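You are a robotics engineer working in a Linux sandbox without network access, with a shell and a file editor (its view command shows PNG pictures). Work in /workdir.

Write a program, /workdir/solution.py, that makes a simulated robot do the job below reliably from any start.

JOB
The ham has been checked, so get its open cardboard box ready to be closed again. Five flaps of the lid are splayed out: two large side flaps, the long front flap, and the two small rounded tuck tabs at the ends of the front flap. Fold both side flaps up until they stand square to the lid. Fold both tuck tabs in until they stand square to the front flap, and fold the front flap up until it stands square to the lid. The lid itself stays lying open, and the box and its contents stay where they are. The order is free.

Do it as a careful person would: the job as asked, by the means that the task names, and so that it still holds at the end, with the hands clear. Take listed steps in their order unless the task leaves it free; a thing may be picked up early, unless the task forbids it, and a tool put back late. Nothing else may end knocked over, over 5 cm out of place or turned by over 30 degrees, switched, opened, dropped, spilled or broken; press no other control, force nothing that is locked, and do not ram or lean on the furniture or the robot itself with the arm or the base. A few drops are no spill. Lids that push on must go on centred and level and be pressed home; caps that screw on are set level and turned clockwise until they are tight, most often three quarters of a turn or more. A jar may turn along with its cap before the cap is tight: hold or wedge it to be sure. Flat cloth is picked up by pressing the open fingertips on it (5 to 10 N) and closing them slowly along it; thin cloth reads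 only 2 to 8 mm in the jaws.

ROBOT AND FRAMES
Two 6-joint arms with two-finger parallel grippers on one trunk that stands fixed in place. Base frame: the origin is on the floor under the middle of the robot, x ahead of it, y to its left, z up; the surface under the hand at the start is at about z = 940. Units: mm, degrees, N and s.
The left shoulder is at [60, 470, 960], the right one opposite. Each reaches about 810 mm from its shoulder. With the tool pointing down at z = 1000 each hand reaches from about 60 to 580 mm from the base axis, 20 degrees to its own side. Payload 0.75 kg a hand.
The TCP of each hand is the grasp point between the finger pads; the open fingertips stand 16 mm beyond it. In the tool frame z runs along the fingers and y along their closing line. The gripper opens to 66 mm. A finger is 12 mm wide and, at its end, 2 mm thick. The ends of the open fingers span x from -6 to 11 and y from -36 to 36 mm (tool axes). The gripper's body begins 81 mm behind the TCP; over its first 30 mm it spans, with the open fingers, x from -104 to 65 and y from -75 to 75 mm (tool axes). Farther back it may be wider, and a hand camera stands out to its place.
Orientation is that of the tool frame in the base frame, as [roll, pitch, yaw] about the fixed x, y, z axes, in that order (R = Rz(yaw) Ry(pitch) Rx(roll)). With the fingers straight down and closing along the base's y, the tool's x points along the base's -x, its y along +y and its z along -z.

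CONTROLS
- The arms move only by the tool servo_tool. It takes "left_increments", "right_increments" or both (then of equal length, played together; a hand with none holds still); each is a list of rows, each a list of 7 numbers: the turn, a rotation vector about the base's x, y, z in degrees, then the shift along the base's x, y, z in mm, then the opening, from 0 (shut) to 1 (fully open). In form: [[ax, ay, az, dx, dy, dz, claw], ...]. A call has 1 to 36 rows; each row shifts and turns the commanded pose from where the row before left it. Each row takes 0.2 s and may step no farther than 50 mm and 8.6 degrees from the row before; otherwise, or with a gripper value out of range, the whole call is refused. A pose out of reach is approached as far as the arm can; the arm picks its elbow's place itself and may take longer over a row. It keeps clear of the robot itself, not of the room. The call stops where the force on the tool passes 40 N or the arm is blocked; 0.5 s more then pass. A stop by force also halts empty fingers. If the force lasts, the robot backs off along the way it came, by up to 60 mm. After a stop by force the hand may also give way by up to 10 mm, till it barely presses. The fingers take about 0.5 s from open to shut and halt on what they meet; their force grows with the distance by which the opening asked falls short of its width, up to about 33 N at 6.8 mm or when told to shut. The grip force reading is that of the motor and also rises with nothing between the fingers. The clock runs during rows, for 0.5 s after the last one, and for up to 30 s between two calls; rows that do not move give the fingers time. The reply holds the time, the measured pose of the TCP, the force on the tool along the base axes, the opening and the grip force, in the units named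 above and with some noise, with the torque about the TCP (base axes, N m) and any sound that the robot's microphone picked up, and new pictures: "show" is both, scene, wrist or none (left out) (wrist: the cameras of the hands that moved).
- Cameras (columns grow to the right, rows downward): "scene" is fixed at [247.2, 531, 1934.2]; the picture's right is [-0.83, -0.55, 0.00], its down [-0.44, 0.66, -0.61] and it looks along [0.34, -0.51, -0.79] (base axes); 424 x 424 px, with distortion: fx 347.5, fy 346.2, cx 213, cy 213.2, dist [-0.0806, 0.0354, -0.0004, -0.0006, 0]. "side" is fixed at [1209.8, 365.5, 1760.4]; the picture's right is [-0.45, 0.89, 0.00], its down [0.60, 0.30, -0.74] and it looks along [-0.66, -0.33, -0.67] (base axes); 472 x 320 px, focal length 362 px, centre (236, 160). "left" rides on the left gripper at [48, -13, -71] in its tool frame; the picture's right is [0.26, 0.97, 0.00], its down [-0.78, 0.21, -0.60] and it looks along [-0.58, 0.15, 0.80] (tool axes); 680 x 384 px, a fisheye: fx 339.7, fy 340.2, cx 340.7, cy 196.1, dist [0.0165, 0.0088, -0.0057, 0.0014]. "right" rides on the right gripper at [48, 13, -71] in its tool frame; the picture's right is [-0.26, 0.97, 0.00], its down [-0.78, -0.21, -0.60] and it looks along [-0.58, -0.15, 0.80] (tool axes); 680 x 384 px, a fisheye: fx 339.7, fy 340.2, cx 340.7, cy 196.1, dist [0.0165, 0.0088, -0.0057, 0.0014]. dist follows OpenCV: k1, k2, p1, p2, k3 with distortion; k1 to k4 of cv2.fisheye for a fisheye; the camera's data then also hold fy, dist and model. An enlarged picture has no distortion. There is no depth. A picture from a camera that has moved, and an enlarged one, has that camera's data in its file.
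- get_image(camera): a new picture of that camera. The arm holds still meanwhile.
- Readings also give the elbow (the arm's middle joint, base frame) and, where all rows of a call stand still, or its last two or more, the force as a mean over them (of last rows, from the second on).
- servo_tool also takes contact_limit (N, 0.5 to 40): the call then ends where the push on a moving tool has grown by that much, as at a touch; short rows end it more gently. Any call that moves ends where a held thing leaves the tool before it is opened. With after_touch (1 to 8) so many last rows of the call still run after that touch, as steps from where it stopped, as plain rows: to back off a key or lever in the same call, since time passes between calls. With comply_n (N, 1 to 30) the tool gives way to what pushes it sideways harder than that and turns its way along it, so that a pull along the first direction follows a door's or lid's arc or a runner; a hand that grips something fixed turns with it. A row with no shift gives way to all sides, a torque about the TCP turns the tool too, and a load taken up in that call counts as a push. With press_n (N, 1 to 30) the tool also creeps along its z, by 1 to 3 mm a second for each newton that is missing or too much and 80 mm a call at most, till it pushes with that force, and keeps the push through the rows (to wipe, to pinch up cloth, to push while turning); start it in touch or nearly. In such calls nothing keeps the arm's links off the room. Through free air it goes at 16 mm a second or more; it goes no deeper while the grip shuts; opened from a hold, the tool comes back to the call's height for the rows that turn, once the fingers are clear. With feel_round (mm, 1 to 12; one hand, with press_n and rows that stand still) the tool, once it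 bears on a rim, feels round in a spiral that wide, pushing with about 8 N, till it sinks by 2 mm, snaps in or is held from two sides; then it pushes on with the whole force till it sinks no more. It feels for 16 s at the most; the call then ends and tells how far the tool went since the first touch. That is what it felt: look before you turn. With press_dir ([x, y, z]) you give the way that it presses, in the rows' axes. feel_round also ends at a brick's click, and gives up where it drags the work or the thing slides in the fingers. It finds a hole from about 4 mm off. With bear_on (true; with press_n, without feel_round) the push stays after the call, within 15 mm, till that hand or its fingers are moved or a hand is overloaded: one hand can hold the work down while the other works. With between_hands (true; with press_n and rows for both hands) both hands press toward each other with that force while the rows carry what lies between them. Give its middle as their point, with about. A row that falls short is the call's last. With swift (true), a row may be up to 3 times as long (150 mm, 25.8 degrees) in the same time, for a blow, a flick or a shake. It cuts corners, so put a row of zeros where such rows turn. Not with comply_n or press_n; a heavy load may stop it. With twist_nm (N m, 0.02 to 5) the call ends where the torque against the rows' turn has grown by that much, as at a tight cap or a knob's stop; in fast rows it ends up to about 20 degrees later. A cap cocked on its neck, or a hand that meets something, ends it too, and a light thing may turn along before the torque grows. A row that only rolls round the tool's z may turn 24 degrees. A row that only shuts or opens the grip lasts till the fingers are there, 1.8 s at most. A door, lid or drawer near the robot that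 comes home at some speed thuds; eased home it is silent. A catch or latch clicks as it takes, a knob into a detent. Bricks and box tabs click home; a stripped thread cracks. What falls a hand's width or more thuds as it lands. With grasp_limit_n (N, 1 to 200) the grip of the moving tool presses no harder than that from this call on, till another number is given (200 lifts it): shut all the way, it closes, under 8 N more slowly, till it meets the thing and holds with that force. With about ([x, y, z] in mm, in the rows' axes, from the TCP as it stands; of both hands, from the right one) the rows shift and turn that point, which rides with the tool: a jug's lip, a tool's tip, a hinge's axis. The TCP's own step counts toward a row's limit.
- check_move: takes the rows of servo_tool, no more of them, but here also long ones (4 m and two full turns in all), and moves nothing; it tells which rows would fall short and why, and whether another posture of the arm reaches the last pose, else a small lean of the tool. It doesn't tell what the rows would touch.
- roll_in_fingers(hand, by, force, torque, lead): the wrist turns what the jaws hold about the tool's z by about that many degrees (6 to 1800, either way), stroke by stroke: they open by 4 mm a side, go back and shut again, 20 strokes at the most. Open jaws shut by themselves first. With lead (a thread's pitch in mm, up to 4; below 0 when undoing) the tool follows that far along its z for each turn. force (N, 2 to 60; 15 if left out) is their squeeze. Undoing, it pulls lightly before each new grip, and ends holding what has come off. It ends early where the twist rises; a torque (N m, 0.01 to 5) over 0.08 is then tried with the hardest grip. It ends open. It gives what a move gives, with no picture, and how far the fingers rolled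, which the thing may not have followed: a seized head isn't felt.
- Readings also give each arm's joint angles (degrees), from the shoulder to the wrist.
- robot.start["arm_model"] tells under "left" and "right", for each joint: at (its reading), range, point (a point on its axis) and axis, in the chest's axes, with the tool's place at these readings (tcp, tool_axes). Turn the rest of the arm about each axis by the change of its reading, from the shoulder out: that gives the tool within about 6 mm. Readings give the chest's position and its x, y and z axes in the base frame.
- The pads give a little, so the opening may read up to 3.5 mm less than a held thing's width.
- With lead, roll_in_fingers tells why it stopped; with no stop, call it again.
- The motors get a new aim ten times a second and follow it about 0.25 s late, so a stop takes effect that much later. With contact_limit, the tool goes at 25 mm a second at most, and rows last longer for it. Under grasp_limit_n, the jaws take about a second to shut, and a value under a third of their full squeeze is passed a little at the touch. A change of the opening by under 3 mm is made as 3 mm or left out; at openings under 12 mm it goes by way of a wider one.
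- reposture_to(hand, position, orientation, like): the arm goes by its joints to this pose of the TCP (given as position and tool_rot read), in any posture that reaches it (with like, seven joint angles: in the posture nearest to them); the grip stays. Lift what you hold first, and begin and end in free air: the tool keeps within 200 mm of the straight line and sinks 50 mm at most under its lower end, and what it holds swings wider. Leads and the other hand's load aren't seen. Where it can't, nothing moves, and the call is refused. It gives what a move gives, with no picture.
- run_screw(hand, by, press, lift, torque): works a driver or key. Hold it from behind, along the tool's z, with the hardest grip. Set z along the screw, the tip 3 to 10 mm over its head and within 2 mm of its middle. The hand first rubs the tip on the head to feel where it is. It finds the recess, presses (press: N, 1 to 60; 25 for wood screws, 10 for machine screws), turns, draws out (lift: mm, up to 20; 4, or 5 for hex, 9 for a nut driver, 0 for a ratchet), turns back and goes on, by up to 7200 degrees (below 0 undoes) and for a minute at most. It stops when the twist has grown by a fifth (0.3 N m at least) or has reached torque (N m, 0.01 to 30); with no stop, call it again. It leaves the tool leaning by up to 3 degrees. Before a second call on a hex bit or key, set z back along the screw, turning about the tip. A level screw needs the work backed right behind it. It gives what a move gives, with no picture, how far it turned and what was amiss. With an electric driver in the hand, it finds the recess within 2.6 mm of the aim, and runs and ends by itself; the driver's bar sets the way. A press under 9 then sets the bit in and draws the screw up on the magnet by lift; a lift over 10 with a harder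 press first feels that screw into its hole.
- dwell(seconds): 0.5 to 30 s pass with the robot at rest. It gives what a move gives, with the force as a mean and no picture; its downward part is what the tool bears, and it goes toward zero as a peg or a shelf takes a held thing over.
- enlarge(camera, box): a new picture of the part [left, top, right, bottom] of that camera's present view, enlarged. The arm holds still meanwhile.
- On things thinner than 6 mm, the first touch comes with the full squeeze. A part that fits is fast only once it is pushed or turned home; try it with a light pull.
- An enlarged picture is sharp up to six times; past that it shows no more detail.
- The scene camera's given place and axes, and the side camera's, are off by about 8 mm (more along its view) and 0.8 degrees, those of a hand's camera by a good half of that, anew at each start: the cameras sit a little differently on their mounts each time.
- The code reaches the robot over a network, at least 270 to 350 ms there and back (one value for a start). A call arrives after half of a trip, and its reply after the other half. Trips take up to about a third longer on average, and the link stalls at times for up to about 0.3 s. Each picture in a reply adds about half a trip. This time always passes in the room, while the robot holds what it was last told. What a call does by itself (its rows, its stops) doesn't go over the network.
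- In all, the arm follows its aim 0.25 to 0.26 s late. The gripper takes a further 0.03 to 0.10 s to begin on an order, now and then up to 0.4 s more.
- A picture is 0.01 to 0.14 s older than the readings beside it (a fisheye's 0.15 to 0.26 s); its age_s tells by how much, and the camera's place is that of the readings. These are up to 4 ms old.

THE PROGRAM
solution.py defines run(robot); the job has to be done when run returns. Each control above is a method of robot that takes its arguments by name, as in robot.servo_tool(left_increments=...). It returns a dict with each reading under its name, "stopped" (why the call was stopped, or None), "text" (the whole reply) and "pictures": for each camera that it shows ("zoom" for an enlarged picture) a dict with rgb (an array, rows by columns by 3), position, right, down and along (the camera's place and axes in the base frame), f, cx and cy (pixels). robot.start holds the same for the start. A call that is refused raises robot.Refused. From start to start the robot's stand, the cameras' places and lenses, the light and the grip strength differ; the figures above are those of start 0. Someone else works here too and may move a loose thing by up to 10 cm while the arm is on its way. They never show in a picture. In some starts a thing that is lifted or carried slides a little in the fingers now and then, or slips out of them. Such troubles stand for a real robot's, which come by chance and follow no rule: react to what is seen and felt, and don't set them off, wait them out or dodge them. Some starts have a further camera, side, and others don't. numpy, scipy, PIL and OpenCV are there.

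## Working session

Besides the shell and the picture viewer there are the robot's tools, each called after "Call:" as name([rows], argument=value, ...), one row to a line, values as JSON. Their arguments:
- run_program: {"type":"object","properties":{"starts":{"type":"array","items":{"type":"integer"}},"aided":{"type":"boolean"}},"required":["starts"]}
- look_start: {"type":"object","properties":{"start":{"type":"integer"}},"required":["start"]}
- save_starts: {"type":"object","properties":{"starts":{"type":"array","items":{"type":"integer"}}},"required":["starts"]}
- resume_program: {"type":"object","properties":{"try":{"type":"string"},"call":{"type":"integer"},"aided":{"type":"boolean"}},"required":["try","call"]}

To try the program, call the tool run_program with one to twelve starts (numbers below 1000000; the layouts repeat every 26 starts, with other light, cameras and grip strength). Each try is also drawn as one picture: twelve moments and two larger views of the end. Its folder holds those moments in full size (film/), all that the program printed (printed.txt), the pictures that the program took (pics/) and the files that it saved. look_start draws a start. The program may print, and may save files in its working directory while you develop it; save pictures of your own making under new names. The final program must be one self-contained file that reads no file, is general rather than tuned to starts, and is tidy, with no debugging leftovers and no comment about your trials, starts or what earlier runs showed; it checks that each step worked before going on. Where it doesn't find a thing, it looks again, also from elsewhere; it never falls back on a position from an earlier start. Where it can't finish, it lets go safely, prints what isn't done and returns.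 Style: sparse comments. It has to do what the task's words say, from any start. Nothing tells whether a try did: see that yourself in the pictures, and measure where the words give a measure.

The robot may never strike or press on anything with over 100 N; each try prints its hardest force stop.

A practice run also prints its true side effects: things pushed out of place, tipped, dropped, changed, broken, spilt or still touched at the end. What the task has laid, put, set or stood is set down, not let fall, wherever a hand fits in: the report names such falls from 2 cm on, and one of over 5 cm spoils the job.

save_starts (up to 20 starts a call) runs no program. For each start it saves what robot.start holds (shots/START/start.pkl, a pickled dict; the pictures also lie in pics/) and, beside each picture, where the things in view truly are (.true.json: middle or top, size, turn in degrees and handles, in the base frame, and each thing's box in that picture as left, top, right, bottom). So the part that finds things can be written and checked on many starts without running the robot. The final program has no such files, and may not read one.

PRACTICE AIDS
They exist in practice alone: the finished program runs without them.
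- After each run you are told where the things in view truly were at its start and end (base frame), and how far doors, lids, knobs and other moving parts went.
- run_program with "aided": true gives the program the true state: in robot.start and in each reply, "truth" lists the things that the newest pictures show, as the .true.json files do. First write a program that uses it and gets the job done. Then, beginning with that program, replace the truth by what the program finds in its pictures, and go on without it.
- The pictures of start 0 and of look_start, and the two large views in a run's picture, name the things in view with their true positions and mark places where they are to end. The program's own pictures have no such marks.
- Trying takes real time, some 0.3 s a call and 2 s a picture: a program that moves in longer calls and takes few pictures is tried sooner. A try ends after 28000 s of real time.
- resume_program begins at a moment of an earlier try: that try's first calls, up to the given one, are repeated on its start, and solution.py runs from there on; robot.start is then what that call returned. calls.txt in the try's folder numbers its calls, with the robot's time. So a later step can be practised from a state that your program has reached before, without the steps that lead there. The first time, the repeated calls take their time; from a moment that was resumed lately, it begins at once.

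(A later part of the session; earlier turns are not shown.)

Call:
run_program(starts=[1014,1015,1016,2031,2032,2034,3047,3048,3049,4065,5077,6099])

```text
start 1014: the program ran to its end; ended at 312 s after 179 calls; force stops 0; side effects: none; picture: runs/025_start1014/film.png
truly, at the start (base frame, mm): near side flap middle [762.0, 353.0, 1071.0], turned to 60.1 degrees (shut 0.0, open 80.0); far side flap middle [762.0, -353.0, 1071.0], turned to 60.1 degrees (shut 0.0, open 80.0); near tuck tab middle [561.0, 353.0, 1023.0], turned to 60.0 degrees (shut 0.0, open 80.0); far tuck tab middle [561.0, -353.0, 1023.0], turned to 60.0 degrees (shut 0.0, open 80.0); front flap middle [552.0, 0.0, 999.0], turned to 20.8 degrees (shut 90.0, open 21.0)
truly, at the end (base frame, mm): near side flap middle [753.0, 300.0, 1100.0], turned to 0.5 degrees (shut 0.0, open 80.0); far side flap middle [753.0, -299.0, 1100.0], turned to -0.1 degrees (shut 0.0, open 80.0); near tuck tab middle [648.0, 310.0, 1064.0], turned to -0.7 degrees (shut 0.0, open 80.0); far tuck tab middle [648.0, -311.0, 1064.0], turned to 0.1 degrees (shut 0.0, open 80.0); front flap middle [600.0, 0.0, 1057.0], turned to 90.8 degrees (shut 90.0, open 21.0)
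truly, parts that move: near side flap turns from 0 (shut) to 80 (open) degrees: 60.1 at the start, 0.5 to 60.1 on the way, 0.5 at the end; far side flap turns from 0 (shut) to 80 (open) degrees: 60.1 at the start, -0.1 to 60.3 on the way, -0.1 at the end; near tuck tab turns from 0 (shut) to 80 (open) degrees: 60 at the start, -0.7 to 60.3 on the way, -0.7 at the end; far tuck tab turns from 0 (shut) to 80 (open) degrees: 60 at the start, 0.1 to 60.3 on the way, 0.1 at the end; front flap turns from 90 (shut) to 21 (open) degrees: 20.8 at the start, 20.7 to 90.8 on the way, 90.8 at the end; box lid turns from 0 (shut) to 197 (open) degrees: 196.8 at the start, 195.6 to 197.1 on the way, 197 at the end
All five flaps stand square and the lid lies open.

start 1015: the program ran to its end; ended at 303 s after 173 calls; force stops 0; side effects: none; picture: runs/025_start1015/film.png
truly, at the start (base frame, mm): near side flap middle [762.0, 303.0, 1071.0], turned to 60.1 degrees (shut 0.0, open 80.0); far side flap middle [762.0, -403.0, 1071.0], turned to 60.1 degrees (shut 0.0, open 80.0); near tuck tab middle [561.0, 303.0, 1023.0], turned to 60.0 degrees (shut 0.0, open 80.0); far tuck tab middle [561.0, -403.0, 1023.0], turned to 60.0 degrees (shut 0.0, open 80.0); front flap middle [552.0, -50.0, 999.0], turned to 20.8 degrees (shut 90.0, open 21.0)
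truly, at the end (base frame, mm): near side flap middle [753.0, 249.0, 1100.0], turned to 0.1 degrees (shut 0.0, open 80.0); far side flap middle [753.0, -349.0, 1100.0], turned to -0.0 degrees (shut 0.0, open 80.0); near tuck tab middle [647.0, 260.0, 1064.0], turned to -0.5 degrees (shut 0.0, open 80.0); far tuck tab middle [647.0, -360.0, 1064.0], turned to -1.1 degrees (shut 0.0, open 80.0); front flap middle [599.0, -50.0, 1056.0], turned to 90.0 degrees (shut 90.0, open 21.0)
truly, parts that move: near side flap turns from 0 (shut) to 80 (open) degrees: 60.1 at the start, 0.1 to 60.1 on the way, 0.1 at the end; far side flap turns from 0 (shut) to 80 (open) degrees: 60.1 at the start, 0 to 60.2 on the way, -0 at the end; near tuck tab turns from 0 (shut) to 80 (open) degrees: 60 at the start, -0.5 to 60.3 on the way, -0.5 at the end; far tuck tab turns from 0 (shut) to 80 (open) degrees: 60 at the start, -1.1 to 60.3 on the way, -1.1 at the end; front flap turns from 90 (shut) to 21 (open) degrees: 20.8 at the start, 20.8 to 90 on the way, 90 at the end; box lid turns from 0 (shut) to 197 (open) degrees: 196.8 at the start, 194.8 to 197.2 on the way, 197.1 at the end
All five flaps stand square and the lid lies open.

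start 1016: the program ran to its end; ended at 303 s after 173 calls; force stops 0; side effects: none; picture: runs/025_start1016/film.png
truly, at the start (base frame, mm): near side flap middle [712.0, 353.0, 1071.0], turned to 60.1 degrees (shut 0.0, open 80.0); far side flap middle [712.0, -353.0, 1071.0], turned to 60.1 degrees (shut 0.0, open 80.0); near tuck tab middle [511.0, 353.0, 1023.0], turned to 60.0 degrees (shut 0.0, open 80.0); far tuck tab middle [511.0, -353.0, 1023.0], turned to 60.0 degrees (shut 0.0, open 80.0); front flap middle [502.0, 0.0, 999.0], turned to 20.8 degrees (shut 90.0, open 21.0)
truly, at the end (base frame, mm): near side flap middle [704.0, 298.0, 1103.0], turned to -0.5 degrees (shut 0.0, open 80.0); far side flap middle [704.0, -299.0, 1103.0], turned to 0.4 degrees (shut 0.0, open 80.0); near tuck tab middle [597.0, 310.0, 1068.0], turned to -1.0 degrees (shut 0.0, open 80.0); far tuck tab middle [597.0, -311.0, 1068.0], turned to 1.0 degrees (shut 0.0, open 80.0); front flap middle [548.0, 0.0, 1062.0], turned to 90.0 degrees (shut 90.0, open 21.0)
truly, parts that move: near side flap turns from 0 (shut) to 80 (open) degrees: 60.1 at the start, -0.5 to 60.1 on the way, -0.5 at the end; far side flap turns from 0 (shut) to 80 (open) degrees: 60.1 at the start, 0.4 to 60.2 on the way, 0.4 at the end; near tuck tab turns from 0 (shut) to 80 (open) degrees: 60 at the start, -1 to 60.3 on the way, -1 at the end; far tuck tab turns from 0 (shut) to 80 (open) degrees: 60 at the start, 1 to 60.3 on the way, 1 at the end; front flap turns from 90 (shut) to 21 (open) degrees: 20.8 at the start, 20.8 to 90 on the way, 90 at the end; box lid turns from 0 (shut) to 197 (open) degrees: 196.8 at the start, 194.8 to 196.8 on the way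, 196.1 at the end
All five flaps stand square and the lid lies open.

start 2031: the program ran to its end; ended at 315 s after 177 calls; force stops 0; side effects: none; picture: runs/025_start2031/film.png
truly, at the start (base frame, mm): near side flap middle [762.0, 353.0, 1071.0], turned to 60.1 degrees (shut 0.0, open 80.0); far side flap middle [762.0, -353.0, 1071.0], turned to 60.1 degrees (shut 0.0, open 80.0); near tuck tab middle [561.0, 353.0, 1023.0], turned to 60.0 degrees (shut 0.0, open 80.0); far tuck tab middle [561.0, -353.0, 1023.0], turned to 60.0 degrees (shut 0.0, open 80.0); front flap middle [552.0, 0.0, 999.0], turned to 20.8 degrees (shut 90.0, open 21.0)
truly, at the end (base frame, mm): near side flap middle [754.0, 299.0, 1101.0], turned to -0.0 degrees (shut 0.0, open 80.0); far side flap middle [753.0, -299.0, 1101.0], turned to -0.4 degrees (shut 0.0, open 80.0); near tuck tab middle [648.0, 310.0, 1065.0], turned to -0.6 degrees (shut 0.0, open 80.0); far tuck tab middle [648.0, -310.0, 1065.0], turned to -0.7 degrees (shut 0.0, open 80.0); front flap middle [600.0, 0.0, 1059.0], turned to 91.1 degrees (shut 90.0, open 21.0)
truly, parts that move: near side flap turns from 0 (shut) to 80 (open) degrees: 60.1 at the start, -0 to 60.1 on the way, -0 at the end; far side flap turns from 0 (shut) to 80 (open) degrees: 60.1 at the start, -0.4 to 60.3 on the way, -0.4 at the end; near tuck tab turns from 0 (shut) to 80 (open) degrees: 60 at the start, -0.6 to 60.3 on the way, -0.6 at the end; far tuck tab turns from 0 (shut) to 80 (open) degrees: 60 at the start, -0.7 to 60.3 on the way, -0.7 at the end; front flap turns from 90 (shut) to 21 (open) degrees: 20.8 at the start, 20.8 to 91.1 on the way, 91.1 at the end; box lid turns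 from 0 (shut) to 197 (open) degrees: 196.8 at the start, 195.6 to 196.8 on the way, 196.6 at the end; cutlery top drawer slides from 0 (shut) to 410 (open) mm: 0 at the start, 0 to 0 on the way, 0 at the end
All five flaps stand square and the lid lies open.

start 2032: the program ran to its end; ended at 331 s after 176 calls; force stops 0; side effects: none; picture: runs/025_start2032/film.png
truly, at the start (base frame, mm): near side flap middle [762.0, 303.0, 1071.0], turned to 60.1 degrees (shut 0.0, open 80.0); far side flap middle [762.0, -403.0, 1071.0], turned to 60.1 degrees (shut 0.0, open 80.0); near tuck tab middle [561.0, 303.0, 1023.0], turned to 60.0 degrees (shut 0.0, open 80.0); far tuck tab middle [561.0, -403.0, 1023.0], turned to 60.0 degrees (shut 0.0, open 80.0); front flap middle [552.0, -50.0, 999.0], turned to 20.8 degrees (shut 90.0, open 21.0)
truly, at the end (base frame, mm): near side flap middle [753.0, 250.0, 1101.0], turned to 0.8 degrees (shut 0.0, open 80.0); far side flap middle [754.0, -350.0, 1101.0], turned to 0.5 degrees (shut 0.0, open 80.0); near tuck tab middle [647.0, 262.0, 1065.0], turned to 1.3 degrees (shut 0.0, open 80.0); far tuck tab middle [647.0, -360.0, 1065.0], turned to -1.0 degrees (shut 0.0, open 80.0); front flap middle [599.0, -50.0, 1058.0], turned to 90.2 degrees (shut 90.0, open 21.0)
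truly, parts that move: near side flap turns from 0 (shut) to 80 (open) degrees: 60.1 at the start, 0.8 to 60.1 on the way, 0.8 at the end; far side flap turns from 0 (shut) to 80 (open) degrees: 60.1 at the start, 0.5 to 60.2 on the way, 0.5 at the end; near tuck tab turns from 0 (shut) to 80 (open) degrees: 60 at the start, 1.3 to 60.3 on the way, 1.3 at the end; far tuck tab turns from 0 (shut) to 80 (open) degrees: 60 at the start, -1 to 60.3 on the way, -1 at the end; front flap turns from 90 (shut) to 21 (open) degrees: 20.8 at the start, 20.8 to 90.2 on the way, 90.2 at the end; box lid turns from 0 (shut) to 197 (open) degrees: 196.8 at the start, 195 to 196.8 on the way, 196.7 at the end
All five flaps stand square and the lid lies open.

start 2034: the program ran to its end; ended at 330 s after 176 calls; force stops 0; side effects: none; picture: runs/025_start2034/film.png
truly, at the start (base frame, mm): near side flap middle [762.0, 353.0, 1071.0], turned to 60.1 degrees (shut 0.0, open 80.0); far side flap middle [762.0, -353.0, 1071.0], turned to 60.1 degrees (shut 0.0, open 80.0); near tuck tab middle [561.0, 353.0, 1023.0], turned to 60.0 degrees (shut 0.0, open 80.0); far tuck tab middle [561.0, -353.0, 1023.0], turned to 60.0 degrees (shut 0.0, open 80.0); front flap middle [552.0, 0.0, 999.0], turned to 20.8 degrees (shut 90.0, open 21.0)
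truly, at the end (base frame, mm): near side flap middle [754.0, 299.0, 1102.0], turned to 0.2 degrees (shut 0.0, open 80.0); far side flap middle [754.0, -301.0, 1102.0], turned to 1.5 degrees (shut 0.0, open 80.0); near tuck tab middle [646.0, 310.0, 1067.0], turned to -0.5 degrees (shut 0.0, open 80.0); far tuck tab middle [646.0, -311.0, 1067.0], turned to 0.3 degrees (shut 0.0, open 80.0); front flap middle [598.0, 0.0, 1059.0], turned to 89.4 degrees (shut 90.0, open 21.0); packing top drawer middle [508.0, 504.0, 756.0], slid to 0.0 (shut 0.0, open 410.0)
truly, parts that move: near side flap turns from 0 (shut) to 80 (open) degrees: 60.1 at the start, 0.2 to 60.1 on the way, 0.2 at the end; far side flap turns from 0 (shut) to 80 (open) degrees: 60.1 at the start, 1.5 to 60.3 on the way, 1.5 at the end; near tuck tab turns from 0 (shut) to 80 (open) degrees: 60 at the start, -0.5 to 60.3 on the way, -0.5 at the end; far tuck tab turns from 0 (shut) to 80 (open) degrees: 60 at the start, 0.3 to 60.3 on the way, 0.3 at the end; front flap turns from 90 (shut) to 21 (open) degrees: 20.8 at the start, 20.8 to 89.4 on the way, 89.4 at the end; box lid turns from 0 (shut) to 197 (open) degrees: 196.8 at the start, 195 to 196.8 on the way, 196.5 at the end; packing top drawer slides from 0 (shut) to 410 (open) mm: 0 at the start, 0 to 0 on the way, 0 at the end; cutlery top drawer slides from 0 (shut) to 410 (open) mm: 0 at the start, 0 to 0 on the way, 0 at the end
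All five flaps stand square and the lid lies open.

start 3047: the program ran to its end; ended at 314 s after 180 calls; force stops 0; side effects: none; picture: runs/025_start3047/film.png
truly, at the start (base frame, mm): near side flap middle [712.0, 353.0, 1071.0], turned to 60.1 degrees (shut 0.0, open 80.0); far side flap middle [712.0, -353.0, 1071.0], turned to 60.1 degrees (shut 0.0, open 80.0); near tuck tab middle [511.0, 353.0, 1023.0], turned to 60.0 degrees (shut 0.0, open 80.0); far tuck tab middle [511.0, -353.0, 1023.0], turned to 60.0 degrees (shut 0.0, open 80.0); front flap middle [502.0, 0.0, 999.0], turned to 20.8 degrees (shut 90.0, open 21.0)
truly, at the end (base frame, mm): near side flap middle [704.0, 300.0, 1104.0], turned to 1.3 degrees (shut 0.0, open 80.0); far side flap middle [704.0, -299.0, 1104.0], turned to -0.1 degrees (shut 0.0, open 80.0); near tuck tab middle [596.0, 311.0, 1070.0], turned to 0.2 degrees (shut 0.0, open 80.0); far tuck tab middle [596.0, -310.0, 1070.0], turned to -0.6 degrees (shut 0.0, open 80.0); front flap middle [548.0, 0.0, 1063.0], turned to 89.6 degrees (shut 90.0, open 21.0)
truly, parts that move: near side flap turns from 0 (shut) to 80 (open) degrees: 60.1 at the start, 1.3 to 60.1 on the way, 1.3 at the end; far side flap turns from 0 (shut) to 80 (open) degrees: 60.1 at the start, -0.1 to 60.3 on the way, -0.1 at the end; near tuck tab turns from 0 (shut) to 80 (open) degrees: 60 at the start, 0.2 to 60.3 on the way, 0.2 at the end; far tuck tab turns from 0 (shut) to 80 (open) degrees: 60 at the start, -0.6 to 60.3 on the way, -0.6 at the end; front flap turns from 90 (shut) to 21 (open) degrees: 20.8 at the start, 20.8 to 89.6 on the way, 89.6 at the end; box lid turns from 0 (shut) to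 197 (open) degrees: 196.8 at the start, 195 to 196.8 on the way, 195.8 at the end
All five flaps stand square and the lid lies open.

start 3048: the program ran to its end; ended at 318 s after 178 calls; force stops 0; side effects: none; picture: runs/025_start3048/film.png
truly, at the start (base frame, mm): near side flap middle [762.0, 353.0, 1071.0], turned to 60.1 degrees (shut 0.0, open 80.0); far side flap middle [762.0, -353.0, 1071.0], turned to 60.1 degrees (shut 0.0, open 80.0); near tuck tab middle [561.0, 353.0, 1023.0], turned to 60.0 degrees (shut 0.0, open 80.0); far tuck tab middle [561.0, -353.0, 1023.0], turned to 60.0 degrees (shut 0.0, open 80.0); front flap middle [552.0, 0.0, 999.0], turned to 20.8 degrees (shut 90.0, open 21.0)
truly, at the end (base frame, mm): near side flap middle [754.0, 300.0, 1102.0], turned to 0.6 degrees (shut 0.0, open 80.0); far side flap middle [754.0, -301.0, 1102.0], turned to 2.1 degrees (shut 0.0, open 80.0); near tuck tab middle [646.0, 311.0, 1067.0], turned to 0.2 degrees (shut 0.0, open 80.0); far tuck tab middle [646.0, -310.0, 1067.0], turned to -0.9 degrees (shut 0.0, open 80.0); front flap middle [598.0, 0.0, 1059.0], turned to 89.4 degrees (shut 90.0, open 21.0)
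truly, parts that move: near side flap turns from 0 (shut) to 80 (open) degrees: 60.1 at the start, 0.6 to 60.1 on the way, 0.6 at the end; far side flap turns from 0 (shut) to 80 (open) degrees: 60.1 at the start, 2.1 to 60.2 on the way, 2.1 at the end; near tuck tab turns from 0 (shut) to 80 (open) degrees: 60 at the start, 0.2 to 60.3 on the way, 0.2 at the end; far tuck tab turns from 0 (shut) to 80 (open) degrees: 60 at the start, -0.9 to 60.3 on the way, -0.9 at the end; front flap turns from 90 (shut) to 21 (open) degrees: 20.8 at the start, 20.8 to 89.4 on the way, 89.4 at the end; box lid turns from 0 (shut) to 197 (open) degrees: 196.8 at the start, 195.3 to 196.8 on the way, 196.5 at the end; packing top drawer slides from 0 (shut) to 410 (open) mm: 0 at the start, 0 to 0 on the way, 0 at the end
All five flaps stand square and the lid lies open.

start 3049: the program ran to its end; ended at 317 s after 177 calls; force stops 0; side effects: none; picture: runs/025_start3049/film.png
truly, at the start (base frame, mm): near side flap middle [762.0, 303.0, 1071.0], turned to 60.1 degrees (shut 0.0, open 80.0); far side flap middle [762.0, -403.0, 1071.0], turned to 60.1 degrees (shut 0.0, open 80.0); near tuck tab middle [561.0, 303.0, 1023.0], turned to 60.0 degrees (shut 0.0, open 80.0); far tuck tab middle [561.0, -403.0, 1023.0], turned to 60.0 degrees (shut 0.0, open 80.0); front flap middle [552.0, -50.0, 999.0], turned to 20.8 degrees (shut 90.0, open 21.0)
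truly, at the end (base frame, mm): near side flap middle [754.0, 250.0, 1104.0], turned to 1.0 degrees (shut 0.0, open 80.0); far side flap middle [754.0, -350.0, 1104.0], turned to 0.5 degrees (shut 0.0, open 80.0); near tuck tab middle [647.0, 261.0, 1070.0], turned to 0.4 degrees (shut 0.0, open 80.0); far tuck tab middle [647.0, -360.0, 1070.0], turned to -0.7 degrees (shut 0.0, open 80.0); front flap middle [598.0, -50.0, 1064.0], turned to 90.3 degrees (shut 90.0, open 21.0)
truly, parts that move: near side flap turns from 0 (shut) to 80 (open) degrees: 60.1 at the start, 1 to 60.1 on the way, 1 at the end; far side flap turns from 0 (shut) to 80 (open) degrees: 60.1 at the start, 0.5 to 60.2 on the way, 0.5 at the end; near tuck tab turns from 0 (shut) to 80 (open) degrees: 60 at the start, 0.4 to 60.3 on the way, 0.4 at the end; far tuck tab turns from 0 (shut) to 80 (open) degrees: 60 at the start, -0.7 to 60.3 on the way, -0.7 at the end; front flap turns from 90 (shut) to 21 (open) degrees: 20.8 at the start, 20.8 to 90.3 on the way, 90.3 at the end; box lid turns from 0 (shut) to 197 (open) degrees: 196.8 at the start, 194.8 to 196.8 on the way, 195.8 at the end
All five flaps stand square and the lid lies open.

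start 4065: the program ran to its end; ended at 307 s after 173 calls; force stops 0; side effects: none; picture: runs/025_start4065/film.png
truly, at the start (base frame, mm): near side flap middle [762.0, 303.0, 1071.0], turned to 60.1 degrees (shut 0.0, open 80.0); far side flap middle [762.0, -403.0, 1071.0], turned to 60.1 degrees (shut 0.0, open 80.0); near tuck tab middle [561.0, 303.0, 1023.0], turned to 60.0 degrees (shut 0.0, open 80.0); far tuck tab middle [561.0, -403.0, 1023.0], turned to 60.0 degrees (shut 0.0, open 80.0); front flap middle [552.0, -50.0, 999.0], turned to 20.8 degrees (shut 90.0, open 21.0)
truly, at the end (base frame, mm): near side flap middle [754.0, 247.0, 1102.0], turned to -1.9 degrees (shut 0.0, open 80.0); far side flap middle [754.0, -351.0, 1102.0], turned to 1.4 degrees (shut 0.0, open 80.0); near tuck tab middle [647.0, 260.0, 1067.0], turned to -0.4 degrees (shut 0.0, open 80.0); far tuck tab middle [647.0, -359.0, 1067.0], turned to -1.7 degrees (shut 0.0, open 80.0); front flap middle [599.0, -50.0, 1060.0], turned to 90.4 degrees (shut 90.0, open 21.0)
truly, parts that move: near side flap turns from 0 (shut) to 80 (open) degrees: 60.1 at the start, -1.9 to 60.1 on the way, -1.9 at the end; far side flap turns from 0 (shut) to 80 (open) degrees: 60.1 at the start, 1.4 to 60.2 on the way, 1.4 at the end; near tuck tab turns from 0 (shut) to 80 (open) degrees: 60 at the start, -0.4 to 60.3 on the way, -0.4 at the end; far tuck tab turns from 0 (shut) to 80 (open) degrees: 60 at the start, -1.7 to 60.3 on the way, -1.7 at the end; front flap turns from 90 (shut) to 21 (open) degrees: 20.8 at the start, 20.8 to 90.4 on the way, 90.4 at the end; box lid turns from 0 (shut) to 197 (open) degrees: 196.8 at the start, 195.1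 to 196.8 on the way, 196.5 at the end
All five flaps stand square and the lid lies open.

start 5077: the program ran to its end; ended at 346 s after 194 calls; force stops 0; side effects: none; picture: runs/025_start5077/film.png
truly, at the start (base frame, mm): near side flap middle [762.0, 303.0, 1071.0], turned to 60.1 degrees (shut 0.0, open 80.0); far side flap middle [762.0, -403.0, 1071.0], turned to 60.1 degrees (shut 0.0, open 80.0); near tuck tab middle [561.0, 303.0, 1023.0], turned to 60.0 degrees (shut 0.0, open 80.0); far tuck tab middle [561.0, -403.0, 1023.0], turned to 60.0 degrees (shut 0.0, open 80.0); front flap middle [552.0, -50.0, 999.0], turned to 20.8 degrees (shut 90.0, open 21.0)
truly, at the end (base frame, mm): near side flap middle [754.0, 250.0, 1101.0], turned to 1.4 degrees (shut 0.0, open 80.0); far side flap middle [754.0, -349.0, 1102.0], turned to 0.0 degrees (shut 0.0, open 80.0); near tuck tab middle [648.0, 260.0, 1066.0], turned to -0.7 degrees (shut 0.0, open 80.0); far tuck tab middle [648.0, -361.0, 1066.0], turned to 0.3 degrees (shut 0.0, open 80.0); front flap middle [599.0, -50.0, 1059.0], turned to 90.7 degrees (shut 90.0, open 21.0)
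truly, parts that move: near side flap turns from 0 (shut) to 80 (open) degrees: 60.1 at the start, 1.4 to 60.1 on the way, 1.4 at the end; far side flap turns from 0 (shut) to 80 (open) degrees: 60.1 at the start, 0 to 60.2 on the way, 0 at the end; near tuck tab turns from 0 (shut) to 80 (open) degrees: 60 at the start, -0.7 to 60.3 on the way, -0.7 at the end; far tuck tab turns from 0 (shut) to 80 (open) degrees: 60 at the start, 0.3 to 60.3 on the way, 0.3 at the end; front flap turns from 90 (shut) to 21 (open) degrees: 20.8 at the start, 20.8 to 90.7 on the way, 90.7 at the end; box lid turns from 0 (shut) to 197 (open) degrees: 196.8 at the start, 195.5 to 196.8 on the way, 196.5 at the end
All five flaps stand square and the lid lies open.

start 6099: the program ran to its end; ended at 317 s after 173 calls; force stops 0; side effects: none; picture: runs/025_start6099/film.png
truly, at the start (base frame, mm): near side flap middle [712.0, 353.0, 1071.0], turned to 60.1 degrees (shut 0.0, open 80.0); far side flap middle [712.0, -353.0, 1071.0], turned to 60.1 degrees (shut 0.0, open 80.0); near tuck tab middle [511.0, 353.0, 1023.0], turned to 60.0 degrees (shut 0.0, open 80.0); far tuck tab middle [511.0, -353.0, 1023.0], turned to 60.0 degrees (shut 0.0, open 80.0); front flap middle [502.0, 0.0, 999.0], turned to 20.8 degrees (shut 90.0, open 21.0)
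truly, at the end (base frame, mm): near side flap middle [704.0, 300.0, 1104.0], turned to 1.0 degrees (shut 0.0, open 80.0); far side flap middle [704.0, -299.0, 1104.0], turned to -0.2 degrees (shut 0.0, open 80.0); near tuck tab middle [596.0, 311.0, 1071.0], turned to 0.5 degrees (shut 0.0, open 80.0); far tuck tab middle [596.0, -310.0, 1071.0], turned to -0.6 degrees (shut 0.0, open 80.0); front flap middle [548.0, 0.0, 1065.0], turned to 89.6 degrees (shut 90.0, open 21.0)
truly, parts that move: near side flap turns from 0 (shut) to 80 (open) degrees: 60.1 at the start, 1 to 60.1 on the way, 1 at the end; far side flap turns from 0 (shut) to 80 (open) degrees: 60.1 at the start, -0.2 to 60.2 on the way, -0.2 at the end; near tuck tab turns from 0 (shut) to 80 (open) degrees: 60 at the start, 0.5 to 60.3 on the way, 0.5 at the end; far tuck tab turns from 0 (shut) to 80 (open) degrees: 60 at the start, -0.6 to 60.3 on the way, -0.6 at the end; front flap turns from 90 (shut) to 21 (open) degrees: 20.8 at the start, 20.8 to 89.6 on the way, 89.6 at the end; box lid turns from 0 (shut) to 197 (open) degrees: 196.8 at the start, 194.7 to 196.8 on the way, 195.5 at the end
All five flaps stand square and the lid lies open.
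```

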